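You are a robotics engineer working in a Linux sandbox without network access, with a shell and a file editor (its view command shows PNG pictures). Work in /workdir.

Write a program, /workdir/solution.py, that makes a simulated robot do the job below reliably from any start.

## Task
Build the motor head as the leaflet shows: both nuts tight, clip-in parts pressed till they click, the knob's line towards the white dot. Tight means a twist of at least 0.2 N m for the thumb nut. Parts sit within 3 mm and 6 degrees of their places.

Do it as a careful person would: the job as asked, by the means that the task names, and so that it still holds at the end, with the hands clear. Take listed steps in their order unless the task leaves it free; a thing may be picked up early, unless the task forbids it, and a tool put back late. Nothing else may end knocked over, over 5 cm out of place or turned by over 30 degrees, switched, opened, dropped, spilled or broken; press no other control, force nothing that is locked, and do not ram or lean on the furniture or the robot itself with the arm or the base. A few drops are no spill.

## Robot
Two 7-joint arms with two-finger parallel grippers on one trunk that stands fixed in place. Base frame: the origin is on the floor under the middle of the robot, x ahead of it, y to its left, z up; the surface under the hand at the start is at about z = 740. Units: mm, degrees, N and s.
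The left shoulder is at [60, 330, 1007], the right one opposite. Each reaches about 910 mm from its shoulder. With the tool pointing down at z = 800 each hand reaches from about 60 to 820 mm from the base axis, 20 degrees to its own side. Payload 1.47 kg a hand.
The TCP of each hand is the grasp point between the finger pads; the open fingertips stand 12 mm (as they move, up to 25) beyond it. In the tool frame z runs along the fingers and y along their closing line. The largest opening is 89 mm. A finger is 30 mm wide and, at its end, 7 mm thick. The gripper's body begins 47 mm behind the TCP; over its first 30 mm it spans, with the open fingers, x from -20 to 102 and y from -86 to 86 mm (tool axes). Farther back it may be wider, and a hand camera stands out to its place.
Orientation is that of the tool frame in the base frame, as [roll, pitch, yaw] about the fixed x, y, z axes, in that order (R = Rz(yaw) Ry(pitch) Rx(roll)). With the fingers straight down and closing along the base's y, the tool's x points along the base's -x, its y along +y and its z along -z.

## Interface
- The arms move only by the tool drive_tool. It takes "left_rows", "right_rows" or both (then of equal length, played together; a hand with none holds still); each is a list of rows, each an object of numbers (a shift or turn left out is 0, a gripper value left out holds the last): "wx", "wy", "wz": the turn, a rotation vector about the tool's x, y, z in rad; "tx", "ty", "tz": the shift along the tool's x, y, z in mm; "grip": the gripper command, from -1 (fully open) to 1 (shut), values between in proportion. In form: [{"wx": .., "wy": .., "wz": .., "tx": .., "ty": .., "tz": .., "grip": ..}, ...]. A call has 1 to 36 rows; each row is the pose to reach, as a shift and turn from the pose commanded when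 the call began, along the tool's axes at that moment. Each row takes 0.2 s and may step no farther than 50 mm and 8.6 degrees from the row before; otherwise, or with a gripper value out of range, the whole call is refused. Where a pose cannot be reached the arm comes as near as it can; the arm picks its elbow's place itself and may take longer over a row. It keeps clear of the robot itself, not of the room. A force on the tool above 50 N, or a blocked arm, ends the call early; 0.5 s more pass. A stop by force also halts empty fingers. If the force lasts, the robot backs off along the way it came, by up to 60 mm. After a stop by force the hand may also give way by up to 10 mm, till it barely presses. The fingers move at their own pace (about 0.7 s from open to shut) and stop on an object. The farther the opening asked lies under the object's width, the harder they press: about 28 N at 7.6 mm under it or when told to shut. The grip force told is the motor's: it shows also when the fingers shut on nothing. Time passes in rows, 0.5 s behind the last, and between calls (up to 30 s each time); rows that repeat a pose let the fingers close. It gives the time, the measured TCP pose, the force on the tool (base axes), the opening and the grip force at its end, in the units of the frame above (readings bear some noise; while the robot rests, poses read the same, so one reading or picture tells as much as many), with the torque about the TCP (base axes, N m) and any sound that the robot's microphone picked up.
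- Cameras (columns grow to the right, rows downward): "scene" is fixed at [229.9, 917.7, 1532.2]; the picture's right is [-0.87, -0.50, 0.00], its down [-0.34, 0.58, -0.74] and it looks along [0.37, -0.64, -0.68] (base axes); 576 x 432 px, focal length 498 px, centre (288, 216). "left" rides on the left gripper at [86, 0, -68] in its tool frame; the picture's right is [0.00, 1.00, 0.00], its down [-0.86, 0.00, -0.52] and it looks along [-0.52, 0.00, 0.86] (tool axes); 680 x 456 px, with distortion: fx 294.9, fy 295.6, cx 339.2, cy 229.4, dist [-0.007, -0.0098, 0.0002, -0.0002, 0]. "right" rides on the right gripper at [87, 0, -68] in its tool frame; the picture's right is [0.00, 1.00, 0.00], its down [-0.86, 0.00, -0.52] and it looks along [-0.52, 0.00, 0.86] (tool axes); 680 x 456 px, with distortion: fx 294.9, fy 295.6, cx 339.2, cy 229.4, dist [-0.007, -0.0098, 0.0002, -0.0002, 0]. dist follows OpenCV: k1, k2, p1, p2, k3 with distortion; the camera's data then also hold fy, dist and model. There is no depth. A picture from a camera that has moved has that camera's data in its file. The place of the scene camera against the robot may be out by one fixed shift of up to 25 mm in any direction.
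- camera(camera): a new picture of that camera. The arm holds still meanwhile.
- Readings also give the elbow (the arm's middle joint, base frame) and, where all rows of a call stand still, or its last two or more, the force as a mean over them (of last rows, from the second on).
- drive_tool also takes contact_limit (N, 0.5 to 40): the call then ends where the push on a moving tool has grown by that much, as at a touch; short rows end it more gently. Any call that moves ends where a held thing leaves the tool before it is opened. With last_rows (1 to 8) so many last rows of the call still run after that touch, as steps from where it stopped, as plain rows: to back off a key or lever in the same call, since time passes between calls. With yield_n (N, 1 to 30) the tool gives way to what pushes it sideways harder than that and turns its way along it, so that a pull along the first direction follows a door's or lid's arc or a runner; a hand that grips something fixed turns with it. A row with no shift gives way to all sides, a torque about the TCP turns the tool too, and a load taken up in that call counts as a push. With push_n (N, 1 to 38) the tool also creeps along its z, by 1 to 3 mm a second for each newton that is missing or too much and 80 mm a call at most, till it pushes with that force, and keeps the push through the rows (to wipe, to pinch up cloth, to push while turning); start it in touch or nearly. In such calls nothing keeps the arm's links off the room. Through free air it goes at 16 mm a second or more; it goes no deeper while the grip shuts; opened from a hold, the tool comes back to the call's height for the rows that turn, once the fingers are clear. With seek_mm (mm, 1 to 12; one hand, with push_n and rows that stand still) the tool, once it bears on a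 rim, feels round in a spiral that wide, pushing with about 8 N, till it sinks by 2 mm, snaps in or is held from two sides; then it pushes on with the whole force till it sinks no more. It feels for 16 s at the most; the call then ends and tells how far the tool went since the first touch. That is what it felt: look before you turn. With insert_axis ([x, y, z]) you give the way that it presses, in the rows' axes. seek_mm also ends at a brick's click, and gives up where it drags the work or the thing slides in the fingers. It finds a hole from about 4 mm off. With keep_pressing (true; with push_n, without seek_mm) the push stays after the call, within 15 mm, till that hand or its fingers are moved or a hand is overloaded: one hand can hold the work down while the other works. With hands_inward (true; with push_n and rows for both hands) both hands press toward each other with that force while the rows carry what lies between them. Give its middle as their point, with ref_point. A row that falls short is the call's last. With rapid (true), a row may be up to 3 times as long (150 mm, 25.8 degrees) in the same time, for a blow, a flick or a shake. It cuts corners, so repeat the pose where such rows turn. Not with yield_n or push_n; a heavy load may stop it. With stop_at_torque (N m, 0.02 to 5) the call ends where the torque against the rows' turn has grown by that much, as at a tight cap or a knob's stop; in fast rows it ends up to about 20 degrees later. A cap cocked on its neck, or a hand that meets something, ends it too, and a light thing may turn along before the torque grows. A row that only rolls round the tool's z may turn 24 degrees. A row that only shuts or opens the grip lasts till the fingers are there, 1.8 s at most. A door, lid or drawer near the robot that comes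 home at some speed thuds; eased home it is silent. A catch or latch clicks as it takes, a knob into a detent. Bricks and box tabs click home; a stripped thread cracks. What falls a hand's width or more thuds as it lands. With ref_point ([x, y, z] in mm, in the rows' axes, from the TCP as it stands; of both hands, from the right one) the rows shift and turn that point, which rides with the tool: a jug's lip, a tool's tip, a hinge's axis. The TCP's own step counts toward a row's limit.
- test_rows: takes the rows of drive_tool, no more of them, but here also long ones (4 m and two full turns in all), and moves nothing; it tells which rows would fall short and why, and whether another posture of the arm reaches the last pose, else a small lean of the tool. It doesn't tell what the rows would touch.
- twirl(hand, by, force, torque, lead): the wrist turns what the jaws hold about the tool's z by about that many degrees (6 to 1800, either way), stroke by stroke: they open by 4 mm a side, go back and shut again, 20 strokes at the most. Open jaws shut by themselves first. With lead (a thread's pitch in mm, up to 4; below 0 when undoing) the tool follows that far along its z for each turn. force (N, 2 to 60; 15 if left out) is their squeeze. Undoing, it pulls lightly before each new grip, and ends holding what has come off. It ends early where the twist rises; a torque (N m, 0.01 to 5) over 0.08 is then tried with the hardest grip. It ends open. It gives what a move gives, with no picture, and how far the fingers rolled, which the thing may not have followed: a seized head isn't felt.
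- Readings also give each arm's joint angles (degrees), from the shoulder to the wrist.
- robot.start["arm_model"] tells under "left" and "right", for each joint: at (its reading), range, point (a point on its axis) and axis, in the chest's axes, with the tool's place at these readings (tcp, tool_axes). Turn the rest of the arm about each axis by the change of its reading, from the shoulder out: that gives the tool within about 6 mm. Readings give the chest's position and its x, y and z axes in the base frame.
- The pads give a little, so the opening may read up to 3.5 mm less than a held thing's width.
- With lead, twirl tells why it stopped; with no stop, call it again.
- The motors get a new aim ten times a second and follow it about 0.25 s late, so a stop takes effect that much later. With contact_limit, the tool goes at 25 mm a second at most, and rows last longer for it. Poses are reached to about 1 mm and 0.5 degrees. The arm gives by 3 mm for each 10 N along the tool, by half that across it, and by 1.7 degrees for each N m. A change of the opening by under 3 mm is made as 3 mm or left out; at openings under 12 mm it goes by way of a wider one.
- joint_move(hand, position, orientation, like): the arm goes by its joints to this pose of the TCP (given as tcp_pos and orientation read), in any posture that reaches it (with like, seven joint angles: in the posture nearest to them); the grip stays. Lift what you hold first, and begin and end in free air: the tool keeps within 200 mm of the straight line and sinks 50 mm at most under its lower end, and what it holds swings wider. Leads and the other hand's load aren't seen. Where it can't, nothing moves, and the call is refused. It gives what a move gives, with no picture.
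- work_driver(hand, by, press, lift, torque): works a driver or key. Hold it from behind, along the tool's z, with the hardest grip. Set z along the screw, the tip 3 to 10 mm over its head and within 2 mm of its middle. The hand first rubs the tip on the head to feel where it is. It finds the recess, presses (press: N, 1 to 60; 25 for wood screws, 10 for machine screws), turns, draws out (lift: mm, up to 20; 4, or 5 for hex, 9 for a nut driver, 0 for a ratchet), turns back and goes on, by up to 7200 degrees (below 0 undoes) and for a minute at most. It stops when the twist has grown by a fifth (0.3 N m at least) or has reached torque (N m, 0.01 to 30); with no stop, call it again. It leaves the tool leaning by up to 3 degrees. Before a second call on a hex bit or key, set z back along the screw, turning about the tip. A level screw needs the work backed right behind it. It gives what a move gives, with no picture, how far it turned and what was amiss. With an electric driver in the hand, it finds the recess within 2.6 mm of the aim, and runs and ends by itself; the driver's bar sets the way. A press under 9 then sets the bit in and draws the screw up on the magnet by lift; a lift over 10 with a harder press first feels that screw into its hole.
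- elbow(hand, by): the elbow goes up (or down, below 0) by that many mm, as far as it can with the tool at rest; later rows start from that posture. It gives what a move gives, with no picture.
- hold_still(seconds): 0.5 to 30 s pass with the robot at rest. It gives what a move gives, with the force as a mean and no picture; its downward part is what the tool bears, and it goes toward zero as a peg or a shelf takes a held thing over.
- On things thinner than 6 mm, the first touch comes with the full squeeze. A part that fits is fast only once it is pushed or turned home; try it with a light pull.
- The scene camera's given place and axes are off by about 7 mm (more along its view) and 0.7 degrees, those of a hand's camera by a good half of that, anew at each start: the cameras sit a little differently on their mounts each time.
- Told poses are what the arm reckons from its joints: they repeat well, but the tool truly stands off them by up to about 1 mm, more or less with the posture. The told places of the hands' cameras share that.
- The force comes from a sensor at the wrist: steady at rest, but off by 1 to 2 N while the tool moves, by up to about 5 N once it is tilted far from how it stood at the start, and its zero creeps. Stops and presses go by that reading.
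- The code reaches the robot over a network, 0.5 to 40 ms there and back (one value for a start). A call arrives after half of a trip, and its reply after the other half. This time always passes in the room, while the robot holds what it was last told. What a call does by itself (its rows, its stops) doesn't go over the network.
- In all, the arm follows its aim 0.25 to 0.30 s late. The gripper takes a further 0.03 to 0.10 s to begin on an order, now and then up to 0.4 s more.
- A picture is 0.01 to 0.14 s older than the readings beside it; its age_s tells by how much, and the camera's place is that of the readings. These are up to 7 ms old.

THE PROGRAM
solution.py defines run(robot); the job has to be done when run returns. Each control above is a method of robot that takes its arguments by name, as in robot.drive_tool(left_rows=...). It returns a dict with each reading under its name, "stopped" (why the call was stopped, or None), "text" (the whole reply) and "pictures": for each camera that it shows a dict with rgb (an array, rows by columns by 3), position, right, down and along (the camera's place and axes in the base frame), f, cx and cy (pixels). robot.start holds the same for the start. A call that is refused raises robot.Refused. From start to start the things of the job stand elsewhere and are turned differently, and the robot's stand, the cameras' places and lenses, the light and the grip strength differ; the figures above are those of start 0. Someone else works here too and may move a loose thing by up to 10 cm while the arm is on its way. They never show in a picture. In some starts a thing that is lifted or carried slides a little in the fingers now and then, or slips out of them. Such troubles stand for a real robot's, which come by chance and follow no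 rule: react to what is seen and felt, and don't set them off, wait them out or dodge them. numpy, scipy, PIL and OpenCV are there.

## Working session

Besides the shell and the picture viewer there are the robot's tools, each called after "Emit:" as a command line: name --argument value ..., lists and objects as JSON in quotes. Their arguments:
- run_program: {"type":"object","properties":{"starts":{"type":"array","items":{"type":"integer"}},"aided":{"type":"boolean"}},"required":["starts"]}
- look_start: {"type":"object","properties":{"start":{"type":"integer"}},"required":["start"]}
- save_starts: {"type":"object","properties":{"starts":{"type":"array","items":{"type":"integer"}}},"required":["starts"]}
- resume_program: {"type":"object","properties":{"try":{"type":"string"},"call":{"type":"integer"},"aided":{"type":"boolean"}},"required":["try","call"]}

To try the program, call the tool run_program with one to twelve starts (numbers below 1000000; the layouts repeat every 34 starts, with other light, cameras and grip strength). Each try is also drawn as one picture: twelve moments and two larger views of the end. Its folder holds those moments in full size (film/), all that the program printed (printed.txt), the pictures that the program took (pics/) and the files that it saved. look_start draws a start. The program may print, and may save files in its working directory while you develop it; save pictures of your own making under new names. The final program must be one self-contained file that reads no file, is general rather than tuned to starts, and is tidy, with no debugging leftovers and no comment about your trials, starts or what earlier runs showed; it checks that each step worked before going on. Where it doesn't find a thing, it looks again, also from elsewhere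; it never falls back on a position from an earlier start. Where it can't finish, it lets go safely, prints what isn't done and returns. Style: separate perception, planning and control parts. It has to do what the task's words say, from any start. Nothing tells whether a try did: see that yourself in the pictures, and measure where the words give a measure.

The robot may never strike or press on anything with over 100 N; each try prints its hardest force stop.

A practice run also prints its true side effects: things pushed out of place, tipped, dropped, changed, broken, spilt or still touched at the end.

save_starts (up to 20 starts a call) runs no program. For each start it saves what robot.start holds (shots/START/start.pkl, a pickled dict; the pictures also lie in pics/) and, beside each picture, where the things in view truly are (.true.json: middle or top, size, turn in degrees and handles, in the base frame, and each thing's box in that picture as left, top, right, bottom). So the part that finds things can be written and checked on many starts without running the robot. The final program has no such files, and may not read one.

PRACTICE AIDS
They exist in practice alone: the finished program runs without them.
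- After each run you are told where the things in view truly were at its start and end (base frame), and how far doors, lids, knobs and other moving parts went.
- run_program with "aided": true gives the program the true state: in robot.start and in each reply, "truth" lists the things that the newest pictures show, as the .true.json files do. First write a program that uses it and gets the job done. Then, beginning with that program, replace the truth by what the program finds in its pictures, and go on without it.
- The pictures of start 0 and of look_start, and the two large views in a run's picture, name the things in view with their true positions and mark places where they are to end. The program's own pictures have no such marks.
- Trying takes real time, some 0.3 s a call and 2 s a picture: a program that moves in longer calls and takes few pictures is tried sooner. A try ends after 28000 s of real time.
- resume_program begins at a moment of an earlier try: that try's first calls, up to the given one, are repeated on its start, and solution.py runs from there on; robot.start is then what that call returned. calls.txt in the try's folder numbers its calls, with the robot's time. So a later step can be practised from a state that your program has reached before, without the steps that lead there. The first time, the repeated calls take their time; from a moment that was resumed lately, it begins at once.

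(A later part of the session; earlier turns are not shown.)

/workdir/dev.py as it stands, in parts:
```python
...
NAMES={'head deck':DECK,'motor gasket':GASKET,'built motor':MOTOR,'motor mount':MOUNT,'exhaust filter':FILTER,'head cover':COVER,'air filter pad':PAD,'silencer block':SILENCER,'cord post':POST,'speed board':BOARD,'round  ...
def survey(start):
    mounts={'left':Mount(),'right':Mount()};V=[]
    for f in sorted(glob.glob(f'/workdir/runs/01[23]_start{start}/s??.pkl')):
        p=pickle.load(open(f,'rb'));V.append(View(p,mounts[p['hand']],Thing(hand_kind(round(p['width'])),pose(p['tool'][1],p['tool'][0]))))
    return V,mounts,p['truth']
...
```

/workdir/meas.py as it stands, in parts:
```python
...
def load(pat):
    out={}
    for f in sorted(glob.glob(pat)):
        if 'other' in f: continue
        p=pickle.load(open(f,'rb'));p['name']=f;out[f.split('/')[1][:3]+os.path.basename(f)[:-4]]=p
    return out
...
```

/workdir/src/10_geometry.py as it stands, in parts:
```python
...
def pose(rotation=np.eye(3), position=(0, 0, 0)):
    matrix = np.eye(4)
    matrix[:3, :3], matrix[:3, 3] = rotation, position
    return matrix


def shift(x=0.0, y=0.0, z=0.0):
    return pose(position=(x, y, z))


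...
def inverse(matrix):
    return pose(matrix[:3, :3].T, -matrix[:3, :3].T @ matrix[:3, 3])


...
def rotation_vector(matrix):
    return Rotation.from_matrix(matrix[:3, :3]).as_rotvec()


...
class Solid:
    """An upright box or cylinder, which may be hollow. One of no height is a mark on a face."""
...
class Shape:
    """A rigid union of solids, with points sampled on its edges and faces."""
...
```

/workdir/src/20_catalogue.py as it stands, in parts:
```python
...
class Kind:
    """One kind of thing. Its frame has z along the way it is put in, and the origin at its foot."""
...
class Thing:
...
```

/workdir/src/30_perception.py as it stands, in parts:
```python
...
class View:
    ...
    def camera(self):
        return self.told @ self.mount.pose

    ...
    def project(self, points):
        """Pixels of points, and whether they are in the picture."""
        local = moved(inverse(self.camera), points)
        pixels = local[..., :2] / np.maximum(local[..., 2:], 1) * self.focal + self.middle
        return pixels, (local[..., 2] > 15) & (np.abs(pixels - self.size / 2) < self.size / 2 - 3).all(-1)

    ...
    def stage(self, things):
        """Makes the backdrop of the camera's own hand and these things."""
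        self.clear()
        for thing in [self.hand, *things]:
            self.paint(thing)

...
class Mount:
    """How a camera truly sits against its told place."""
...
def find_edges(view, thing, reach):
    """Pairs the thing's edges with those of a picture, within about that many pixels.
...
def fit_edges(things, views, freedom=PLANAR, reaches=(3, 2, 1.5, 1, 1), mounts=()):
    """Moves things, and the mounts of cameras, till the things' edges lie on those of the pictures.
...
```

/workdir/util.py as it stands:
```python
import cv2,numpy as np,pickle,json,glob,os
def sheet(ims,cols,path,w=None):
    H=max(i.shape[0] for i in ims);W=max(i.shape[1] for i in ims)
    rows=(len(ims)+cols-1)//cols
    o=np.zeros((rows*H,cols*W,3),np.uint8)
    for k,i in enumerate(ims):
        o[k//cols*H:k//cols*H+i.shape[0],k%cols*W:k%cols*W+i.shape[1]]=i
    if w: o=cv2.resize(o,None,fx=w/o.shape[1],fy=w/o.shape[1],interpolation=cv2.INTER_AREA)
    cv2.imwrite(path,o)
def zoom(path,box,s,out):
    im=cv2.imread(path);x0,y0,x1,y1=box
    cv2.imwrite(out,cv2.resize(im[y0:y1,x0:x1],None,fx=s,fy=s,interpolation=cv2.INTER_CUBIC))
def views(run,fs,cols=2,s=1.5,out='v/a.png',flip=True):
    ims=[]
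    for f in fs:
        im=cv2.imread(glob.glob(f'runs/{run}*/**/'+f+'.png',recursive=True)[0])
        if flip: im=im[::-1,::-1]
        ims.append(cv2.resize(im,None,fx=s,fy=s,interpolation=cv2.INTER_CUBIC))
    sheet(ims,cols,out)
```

View /workdir/v/a.png

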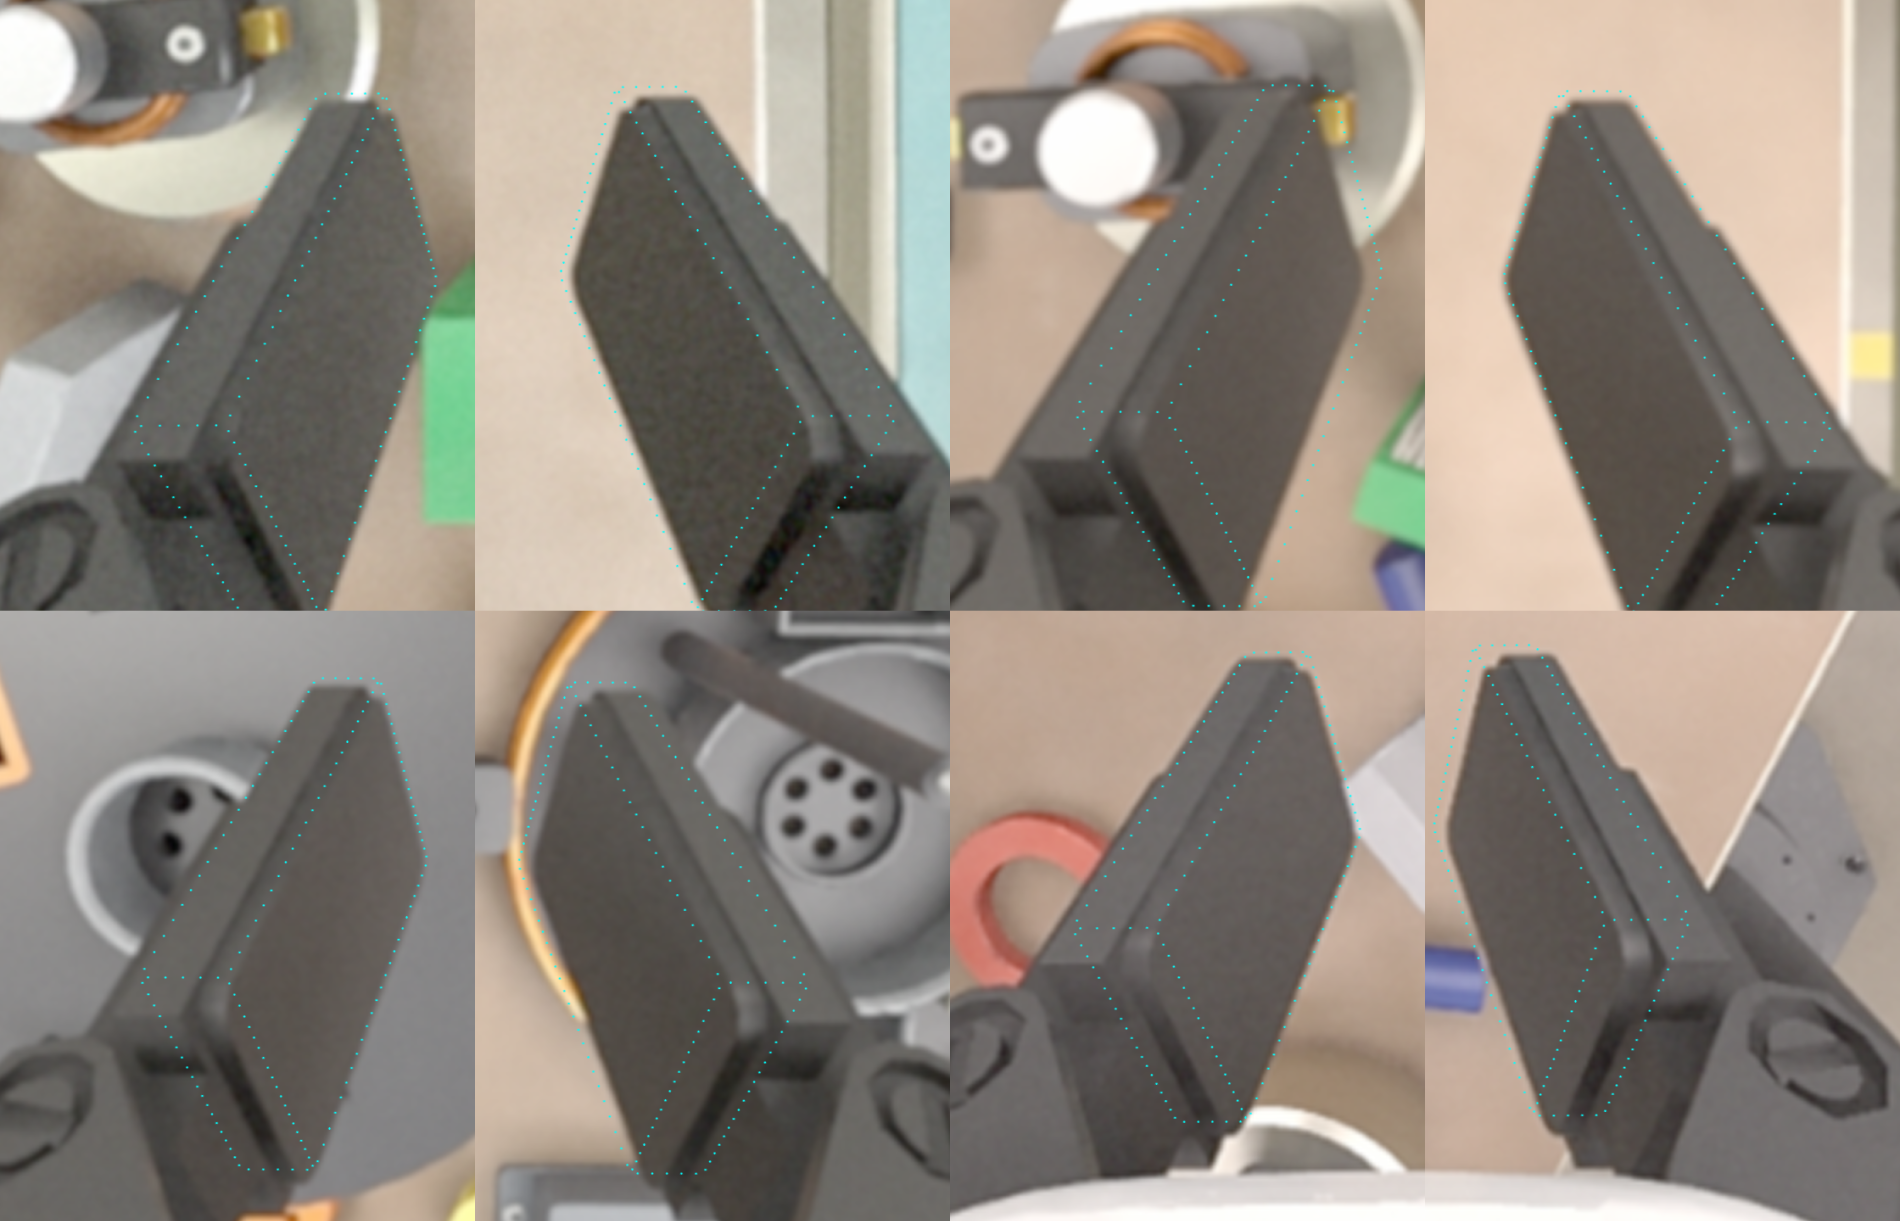

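```bash
cd /workdir && cat > /tmp/d.py <<'E'
import sys;sys.path.insert(0,'/workdir')
from dev import *
import copy
F=pickle.load(open('/tmp/fit.pkl','rb'))
def pads(w,t,tip,side,x0,pb): return Kind('f',Shape([a for s in (1,-1) for a in (Solid((w,t-2),(tip-9,tip),BLACK,(x0,s*(side+1+t/2))),Solid((w-2*pb,2),(tip-9,tip-pb),BLACK,(x0,s*(side+1))),Solid((w,t),(tip-39,tip-9),BLACK,(x0,s*(side+t/2)),edges=False))],1.),BLACK)
D=[]
for s in F:
    V,M,_=survey(s)
    for h in M:
        M[h].pose=F[s][0][h];vs=[v for v in V if v.mount is M[h]];v=copy.copy(vs[0]);v.image=np.mean([a.image for a in vs],0);D.append(v)
import types
def outl(v,t,reach):
    sh=t.kind.shape;c=Shape.contours
    sh.contours=lambda e:[a[c(sh,e)[4]] for a in c(sh,e)]
    return find_edges(v,t,reach)
def cost(p,ret=False):
    k=pads(*p);r=[];ds=[]
    for v in D:
        t=Thing(k,v.hand.pose.copy())
        for reach in (4,2,1):
            P,g,o,w=outl(v,t,reach);w=w/(1+(o/reach/.6)**2);d=np.linalg.solve(g.T@(g*w[:,None])+1e-3*np.eye(3),g.T@(w*o));t.pose=shift(*d)@t.pose
        r.append(np.mean(np.minimum((o-g@d)**2,1)));ds.append((inverse(v.hand.pose)@t.pose)[:3,3])
    if ret: return np.sqrt(r),np.array(ds)
    return np.mean(r)+.05*(np.mean(ds,0)**2).sum()
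p=np.array([30,7,11.3,44.4,0,.6]);c=cost(p)
for st in (.6,.3,.15):
    for _ in range(2):
        for i in range(6):
            for sg in (1,-1):
                q=p.copy();q[i]+=sg*st
                if q[5]<0.05: continue
                e=cost(q)
                if e<c: p,c=q,e;break
    print(p,c)
r,ds=cost(p,True);print(r,ds.mean(0),ds.std(0));print(ds.T)
E
python /tmp/d.py
```

```text
[30.6  7.  11.3 44.4  0.6  0.6] 0.23551378343506535
[30.9  7.  11.3 44.4  0.6  0.9] 0.21462813621078433
[30.9   7.   11.45 44.4   0.6   0.9 ] 0.2142424557415975
[0.48 0.46 0.51 0.46 0.42 0.48 0.66 0.54 0.38 0.42 0.44 0.52 0.38 0.47 0.43 0.43 0.42 0.39 0.39 0.51 0.42 0.48 0.43 0.4 ] [-0.15  0.19 -0.14] [0.6  0.54 0.76]
[[-0.44  0.23 -1.86  0.16 -0.41 -0.73  1.39  0.09 -0.08  0.16 -0.34  0.13 -0.24 -0.   -0.13 -1.03 -0.22  0.29 -0.59  0.72 -0.24 -0.46  0.22 -0.22]
 [ 0.78 -0.02  1.93  0.24  0.62  0.25  0.99  0.84 -0.15 -0.09 -0.13 -0.44 -0.29 -0.45 -0.33  0.62  0.29 -0.03 -0.33 -0.2   0.18 -0.15  0.08  0.32]
 [ 0.28 -0.27  1.32 -0.92 -0.11  0.69 -1.55  1.55 -0.7  -0.05 -0.61  0.54 -0.09 -0.4  -0.37 -0.12 -0.37 -0.3  -0.51 -1.56  0.59 -1.14  0.54  0.2 ]]
```

```bash
cd /workdir && cat > /tmp/e.py <<'E'
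import sys;sys.path.insert(0,'/workdir')
from dev import *
F=pickle.load(open('/tmp/fit.pkl','rb'));K={k.name:k for k in NAMES.values()}
for s in (34,35,36,37,40):
    V,M,_=survey(s);T=[Thing(K[n],p) for n,p in F[s][1]]
    for h in M: M[h].pose=F[s][0][h]
    o=[]
    for v in V:
        v.stage(T);m0=v.mount;v.mount=Mount(m0.pose.copy());c=v.eye+v.camera[:3,2]*380;u0=v.project(c)[0]
        fit_edges(T,[v],PLANAR*1e-4,(2,1.5,1),[v.mount]);d=inverse(m0.pose)@v.mount.pose
        o.append(np.r_[v.project(c)[0]-u0,d[2,3],np.degrees(rotation_vector(d)[2])])
    print(s);print(np.array(o).T)
E
python /tmp/e.py
```

```text
34
[[ 0.03 -0.08  0.21 -0.43  0.19  0.12  0.06 -0.15 -0.11  0.27  0.13 -0.05  0.4 ]
 [ 0.14 -0.07 -0.45  0.19 -0.   -0.42 -0.41 -0.21  0.07  0.24 -0.14 -0.12 -0.22]
 [ 0.01  0.52  0.15 -0.33 -0.7  -0.52 -0.22 -0.38 -0.33  0.16 -0.13  0.   -0.02]
 [-0.   -0.    0.02  0.01 -0.04  0.06 -0.09 -0.03  0.03  0.   -0.02 -0.06 -0.06]]
35
[[-0.16 -0.75 -0.48 -0.09  0.02 -0.39 -0.74 -0.26 -0.28  0.24  0.26 -0.17  0.19]
 [ 0.18 -0.23 -0.3  -0.11 -1.   -0.23 -0.04 -0.02  0.16  0.28 -0.11 -0.03  0.01]
 [-1.86 -0.94 -1.14 -1.47 -2.2  -2.3  -2.59  0.16  0.57  0.36  0.26  0.33 -0.32]
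 [-0.04  0.04  0.02 -0.02 -0.26  0.02  0.05  0.05  0.08  0.07 -0.06  0.03  0.02]]
36
[[ 0.16 -0.41  0.27 -0.07  0.09  0.08  0.2   0.26 -0.12  0.07 -0.09  0.06  0.18]
 [ 0.12 -0.4   0.09 -0.2  -0.25  0.13  0.11 -0.27 -0.13  0.52 -0.05 -0.11 -0.18]
 [ 0.09  0.31  0.62 -0.04 -1.58 -0.08 -0.28 -0.57 -0.32 -0.23  0.17 -0.14 -0.27]
 [-0.    0.09 -0.03  0.01 -0.04  0.01 -0.1  -0.02 -0.   -0.02 -0.05 -0.05 -0.08]]
37
[[-0.21 -0.29 -0.34 -0.11 -0.15  0.03 -0.35 -0.24 -0.41  0.02  0.03 -0.27 -0.27]
 [ 0.51  0.4   0.35  0.27  0.53  0.34  0.49  0.07  0.04  0.36  0.09 -0.15 -0.19]
 [ 1.18  0.28  1.49  1.96  0.52  1.07  0.26 -0.79 -2.   -1.43 -0.8  -0.81 -1.51]
 [ 0.    0.04  0.05  0.1   0.09  0.11  0.13  0.04  0.04  0.04  0.07  0.06  0.12]]
40
[[ 0.4  -0.24  0.04 -0.34  0.33 -0.19  0.03 -0.1   0.18 -0.03 -0.03  0.21 -0.18]
 [ 0.02 -0.16  0.16 -0.15 -0.23  0.32 -0.02  0.2  -0.09 -0.11  0.12 -0.46  0.07]
 [-0.16  0.04  0.67 -0.06 -0.63  0.09 -0.31  0.05 -0.38  0.12  0.42  0.19  0.49]
 [-0.02  0.02 -0.02  0.13  0.   -0.02 -0.04 -0.05  0.01  0.02 -0.02 -0.03  0.05]]
```

```bash
cd /workdir && ls && wc -l src/*.py && cat src/10_geometry.py
```

```text
base.py
cal.pkl
dev.py
exp1.py
exp2.py
exp3.py
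exp4.py
exph.py
kin.py
meas.py
mfit.py
pics
runs
shots
show.sh
solution.py
src
start0
sweep.py
util.py
v
  273 src/10_geometry.py
  242 src/20_catalogue.py
  168 src/30_perception.py
  683 total
"""Builds the motor head of the leaflet with a two-armed robot.

Parts of this file: geometry, the catalogue of parts, perception, planning, control and the job.
Lengths are in mm, angles in degrees, forces in N; a pose is a 4 x 4 matrix.
"""
import functools
import itertools
from dataclasses import dataclass, field

import cv2
import numpy as np
from scipy import ndimage
from scipy.spatial.transform import Rotation

# ======================================================================================
# Geometry
# ======================================================================================

X, Y, Z = np.eye(3)


def pose(rotation=np.eye(3), position=(0, 0, 0)):
    matrix = np.eye(4)
    matrix[:3, :3], matrix[:3, 3] = rotation, position
    return matrix


def shift(x=0.0, y=0.0, z=0.0):
    return pose(position=(x, y, z))


def turn(axis, degrees):
    return pose(cv2.Rodrigues(np.radians(degrees) * np.asarray(axis, float))[0])


def inverse(matrix):
    return pose(matrix[:3, :3].T, -matrix[:3, :3].T @ matrix[:3, 3])


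def moved(matrix, points):
    return np.asarray(points) @ matrix[:3, :3].T + matrix[:3, 3]


def unit(vectors):
    return vectors / np.maximum(np.linalg.norm(vectors, axis=-1, keepdims=True), 1e-9)


def dot(a, b):
    return (a * b).sum(-1)


def rotation_vector(matrix):
    return Rotation.from_matrix(matrix[:3, :3]).as_rotvec()


def angle_between(a, b):
    cosine = (np.trace(a[:3, :3].T @ b[:3, :3]) - 1) / 2
    return float(np.degrees(np.arccos(np.clip(cosine, -1, 1))))


def distance(a, b):
    return float(np.linalg.norm(a[:3, 3] - b[:3, 3]))


def lean(matrix):
    """Angle between the pose's z axis and the vertical."""
    return float(np.degrees(np.arccos(np.clip(matrix[2, 2], -1, 1))))


def heading(vector):
    return float(np.degrees(np.arctan2(vector[1], vector[0])))


def between(a, b, share):
    """The pose a given share of the way from a to b."""
    spin = cv2.Rodrigues(rotation_vector(inverse(a) @ b) * share)[0]
    return pose(a[:3, :3] @ spin, a[:3, 3] + share * (b[:3, 3] - a[:3, 3]))


def twisted(matrix, twist, centre):
    """The pose after a small shift and a turn (rad) about a centre, both in the outer frame."""
    spin = cv2.Rodrigues(np.asarray(twist[3:], float))[0]
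    return pose(spin, centre + twist[:3] - spin @ centre) @ matrix


class Solid:
    """An upright box or cylinder, which may be hollow. One of no height is a mark on a face."""

    def __init__(self, size, z, colour, at=(0, 0), hole=None, bevel=0.0, edges=True):
        self.round = np.isscalar(size)
        self.half = np.append(np.broadcast_to(size, 2), z[1] - z[0]) / 2
        self.centre = np.array([at[0], at[1], (z[0] + z[1]) / 2], float)
        self.hole = None if hole is None else np.broadcast_to(hole, 2) / 2
        self.colour, self.bevel, self.edges = colour, bevel, edges
        self.flat = z[1] == z[0]

    def _across(self, local, half):
        """Signed distance from an outline of this solid's kind, seen along z."""
        if self.round:
            return np.hypot(local[..., 0], local[..., 1]) - half[0]
        a, b = np.abs(local[..., 0]) - half[0], np.abs(local[..., 1]) - half[1]
        return np.hypot(np.maximum(a, 0), np.maximum(b, 0)) + np.minimum(np.maximum(a, b), 0)

    def clearance(self, points):
        local = points - self.centre
        side = self._across(local, self.half)
        if self.hole is not None:
            side = np.maximum(side, -self._across(local, self.hole))
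        end = np.abs(local[..., 2]) - self.half[2]
        return np.hypot(np.maximum(side, 0), np.maximum(end, 0)) + np.minimum(np.maximum(side, end), 0)

    def _span(self, start, ray, half):
        """Where rays enter and leave the endless prism over an outline."""
        if self.round:
            a = ray[:, 0] ** 2 + ray[:, 1] ** 2 + 1e-12
            b = (start[..., 0] * ray[:, 0] + start[..., 1] * ray[:, 1]) / a
            square = b * b - (start[..., 0] ** 2 + start[..., 1] ** 2 - half[0] ** 2) / a
            root = np.sqrt(np.maximum(square, 0))
            return -b - root, -b + root
        middle, reach = -start[..., :2] / ray[:, :2], half[:2] / np.abs(ray[:, :2])
        return (middle - reach).max(1), (middle + reach).min(1)

    def hit(self, start, ray):
        """How far rays go till they meet this solid (inf where they miss it)."""
        start = start - self.centre
        near, far = self._span(start, ray, self.half)
        middle, reach = -start[..., 2] / ray[:, 2], max(self.half[2], 0.02) / np.abs(ray[:, 2])
        near = np.maximum(np.maximum(near, middle - reach), 0)
        far = np.minimum(far, middle + reach)
        if self.hole is not None:
            into, out = self._span(start, ray, self.hole)
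            near = np.where((into <= near) & (near < out), out, near)
        return np.where(near < far, near, np.inf)

    def _outline(self, half, spacing):
        """Points along an outline, with their outward normals."""
        if self.round:
            count = max(12, int(2 * np.pi * half[0] / spacing))
            angles = (np.arange(count) + 0.5) * 2 * np.pi / count
            normals = np.stack([np.cos(angles), np.sin(angles), 0 * angles], 1)
            return normals * half[0], normals
        points, normals = [], []
        for normal, along, out, length in ((X, Y, half[0], half[1]), (Y, X, half[1], half[0])):
            for sign, step in itertools.product((1, -1), spread(length, spacing)):
                points.append(sign * out * normal + step * along)
                normals.append(sign * normal)
        return np.array(points), np.array(normals)

    def edge_samples(self, spacing):
        """Rows of (point on the edge's core, the normals of its two faces, rounding radius)."""
        rows = []

        def add(points, first, second, radius):
            points, first, second = np.broadcast_arrays(points + self.centre, first, second)
            rows.append(np.c_[points, first, second, np.full(len(points), radius)])

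        core = self.half - self.bevel
        points, normals = self._outline(core, spacing)
        for up in (1,) if self.flat else (1, -1):
            add(points + up * core[2] * Z, up * Z, normals, self.bevel)
            if self.hole is not None:
                inner, outward = self._outline(self.hole, spacing)
                add(inner + up * self.half[2] * Z, up * Z, -outward, 0.0)
        if not self.round and self.half[2] > 2:
            heights = spread(core[2], spacing)[:, None] * Z
            for a, b in itertools.product((1, -1), repeat=2):
                add(heights + core * (a, b, 0), a * X, b * Y, self.bevel)
        return np.vstack(rows)

    def surface_samples(self, spacing):
        """Points spread over the faces, and their normals."""
        points, normals = [], []
        outlines = [(self.half, 1)] + ([(self.hole, -1)] if self.hole is not None else [])
        for half, sign in [] if self.flat else outlines:
            ring, outward = self._outline(half, spacing)
            for height in spread(self.half[2], spacing):
                points.append(ring + height * Z)
                normals.append(sign * outward)
        face = np.array([(x, y, 0) for x in spread(self.half[0], spacing) for y in spread(self.half[1], spacing)])
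        if self.hole is not None:
            face = np.vstack([face[self._across(face, self.hole) > 0.5],
                              self._outline((self.hole + self.half[:2]) / 2, 2 * spacing)[0]])
        face = face[self._across(face, self.half) < 0]
        for up in (1,) if self.flat else (1, -1):
            points.append(face + up * self.half[2] * Z)
            normals.append(np.tile(up * Z, (len(face), 1)))
        return np.vstack(points) + self.centre, np.vstack(normals)

    def hull_points(self):
        """Corners of the solid's convex hull."""
        if self.round:
            angles = np.arange(24) * np.pi / 12
            ring = np.stack([np.cos(angles), np.sin(angles), 0 * angles], 1) * self.half[0]
        else:
            ring = np.array([(1, 1, 0), (1, -1, 0), (-1, -1, 0), (-1, 1, 0)]) * self.half
        return np.vstack([ring + self.half[2] * Z, ring - self.half[2] * Z]) + self.centre


def spread(half, spacing):
    """Evenly spread values between -half and half."""
    count = max(1, int(round(2 * half / spacing)))
    return (np.arange(count) + 0.5) * 2 * half / count - half


class Shape:
    """A rigid union of solids, with points sampled on its edges and faces."""

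    def __init__(self, solids, spacing=3.0):
        self.solids = solids
        self.bulk = [s for s in solids if not s.flat]
        self.hull = np.vstack([s.hull_points() for s in solids])
        self.low, self.high = self.hull.min(0), self.hull.max(0)
        self.centre = (self.low + self.high) / 2
        self.radius = float(np.linalg.norm(self.hull - self.centre, axis=1).max())
        edges, faces = [], []
        for index, solid in enumerate(solids):
            others = [s for s in self.bulk if s is not solid]
            if solid.edges:
                rows = solid.edge_samples(spacing)
                first, second = rows[:, 3:6], rows[:, 6:9]
                corner = rows[:, :3] + rows[:, 9:] * (first + second)
                bare = self._outside(others, corner + 0.3 * (first - second))
                if not solid.flat:
                    bare &= self._outside(others, corner + 0.3 * (second - first))
                edges.append(np.c_[rows, np.full(len(rows), index)][bare])
            points, normals = solid.surface_samples(spacing)
            marks = [s for s in solids[index + 1:] if s.flat]
            bare = self._outside(others, points + 0.2 * normals) & self._outside(marks, points, 0.05)
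            faces.append(np.c_[points, normals, np.full(len(points), index)][bare])
        self.edges = np.vstack(edges) if edges else np.zeros((0, 11))
        faces = np.vstack(faces)
        self.points, self.normals, self.owner = faces[:, :3], faces[:, 3:6], faces[:, 6].astype(int)
        self.spacing = spacing

    @staticmethod
    def _outside(solids, points, margin=0.0):
        free = np.ones(len(points), bool)
        for solid in solids:
            free &= solid.clearance(points) > margin
        return free

    def clearance(self, points):
        return np.min([solid.clearance(points) for solid in self.bulk], 0)

    def hit(self, start, ray):
        ray = np.where(np.abs(ray) < 1e-9, 1e-9, ray)
        return np.min([solid.hit(start, ray) for solid in self.bulk], 0)

    def contours(self, eye):
        """The edges that face an eye: points, tangents, probes just off the solid, solid indices, outline flags."""
        core, first, second = self.edges[:, :3], self.edges[:, 3:6], self.edges[:, 6:9]
        radius, owner = self.edges[:, 9:10], self.edges[:, 10].astype(int)
        sight, tangent, middle = unit(eye - core), np.cross(first, second), unit(first + second)
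        mark = np.array([s.flat for s in self.solids])[owner]
        front, other = dot(first, sight) > 0, dot(second, sight) > 0
        outline = (front != other) & ~mark
        grazing = unit(np.cross(tangent, sight))
        grazing *= np.sign(dot(grazing, middle))[:, None]
        normal = np.where(outline[:, None], grazing, middle)
        keep = (front | (other & ~mark)) & (np.abs(dot(tangent, sight)) < 0.95)
        probe = core + radius * (first + second) + 0.3 * middle
        parts = [[a[keep] for a in (core + radius * normal, tangent, probe, owner, outline)]]
        for index, solid in enumerate(self.solids):
            towards = (eye - solid.centre) * (1, 1, 0)
            span = np.linalg.norm(towards)
            if solid.round and solid.edges and solid.half[2] > 1.5 and span > 1.2 * solid.half[0]:
                heights = spread(solid.half[2] - solid.bevel, self.spacing)[:, None] * Z
                for sign in (1, -1):
                    side = turn(Z, sign * np.degrees(np.arccos(solid.half[0] / span)))[:3, :3] @ towards / span
                    line = solid.centre + heights + side * solid.half[0]
                    parts.append([line, np.tile(Z, (len(line), 1)), line + 0.3 * side,
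                                  np.full(len(line), index), np.ones(len(line), bool)])
        return [np.concatenate(column) for column in zip(*parts)]
```

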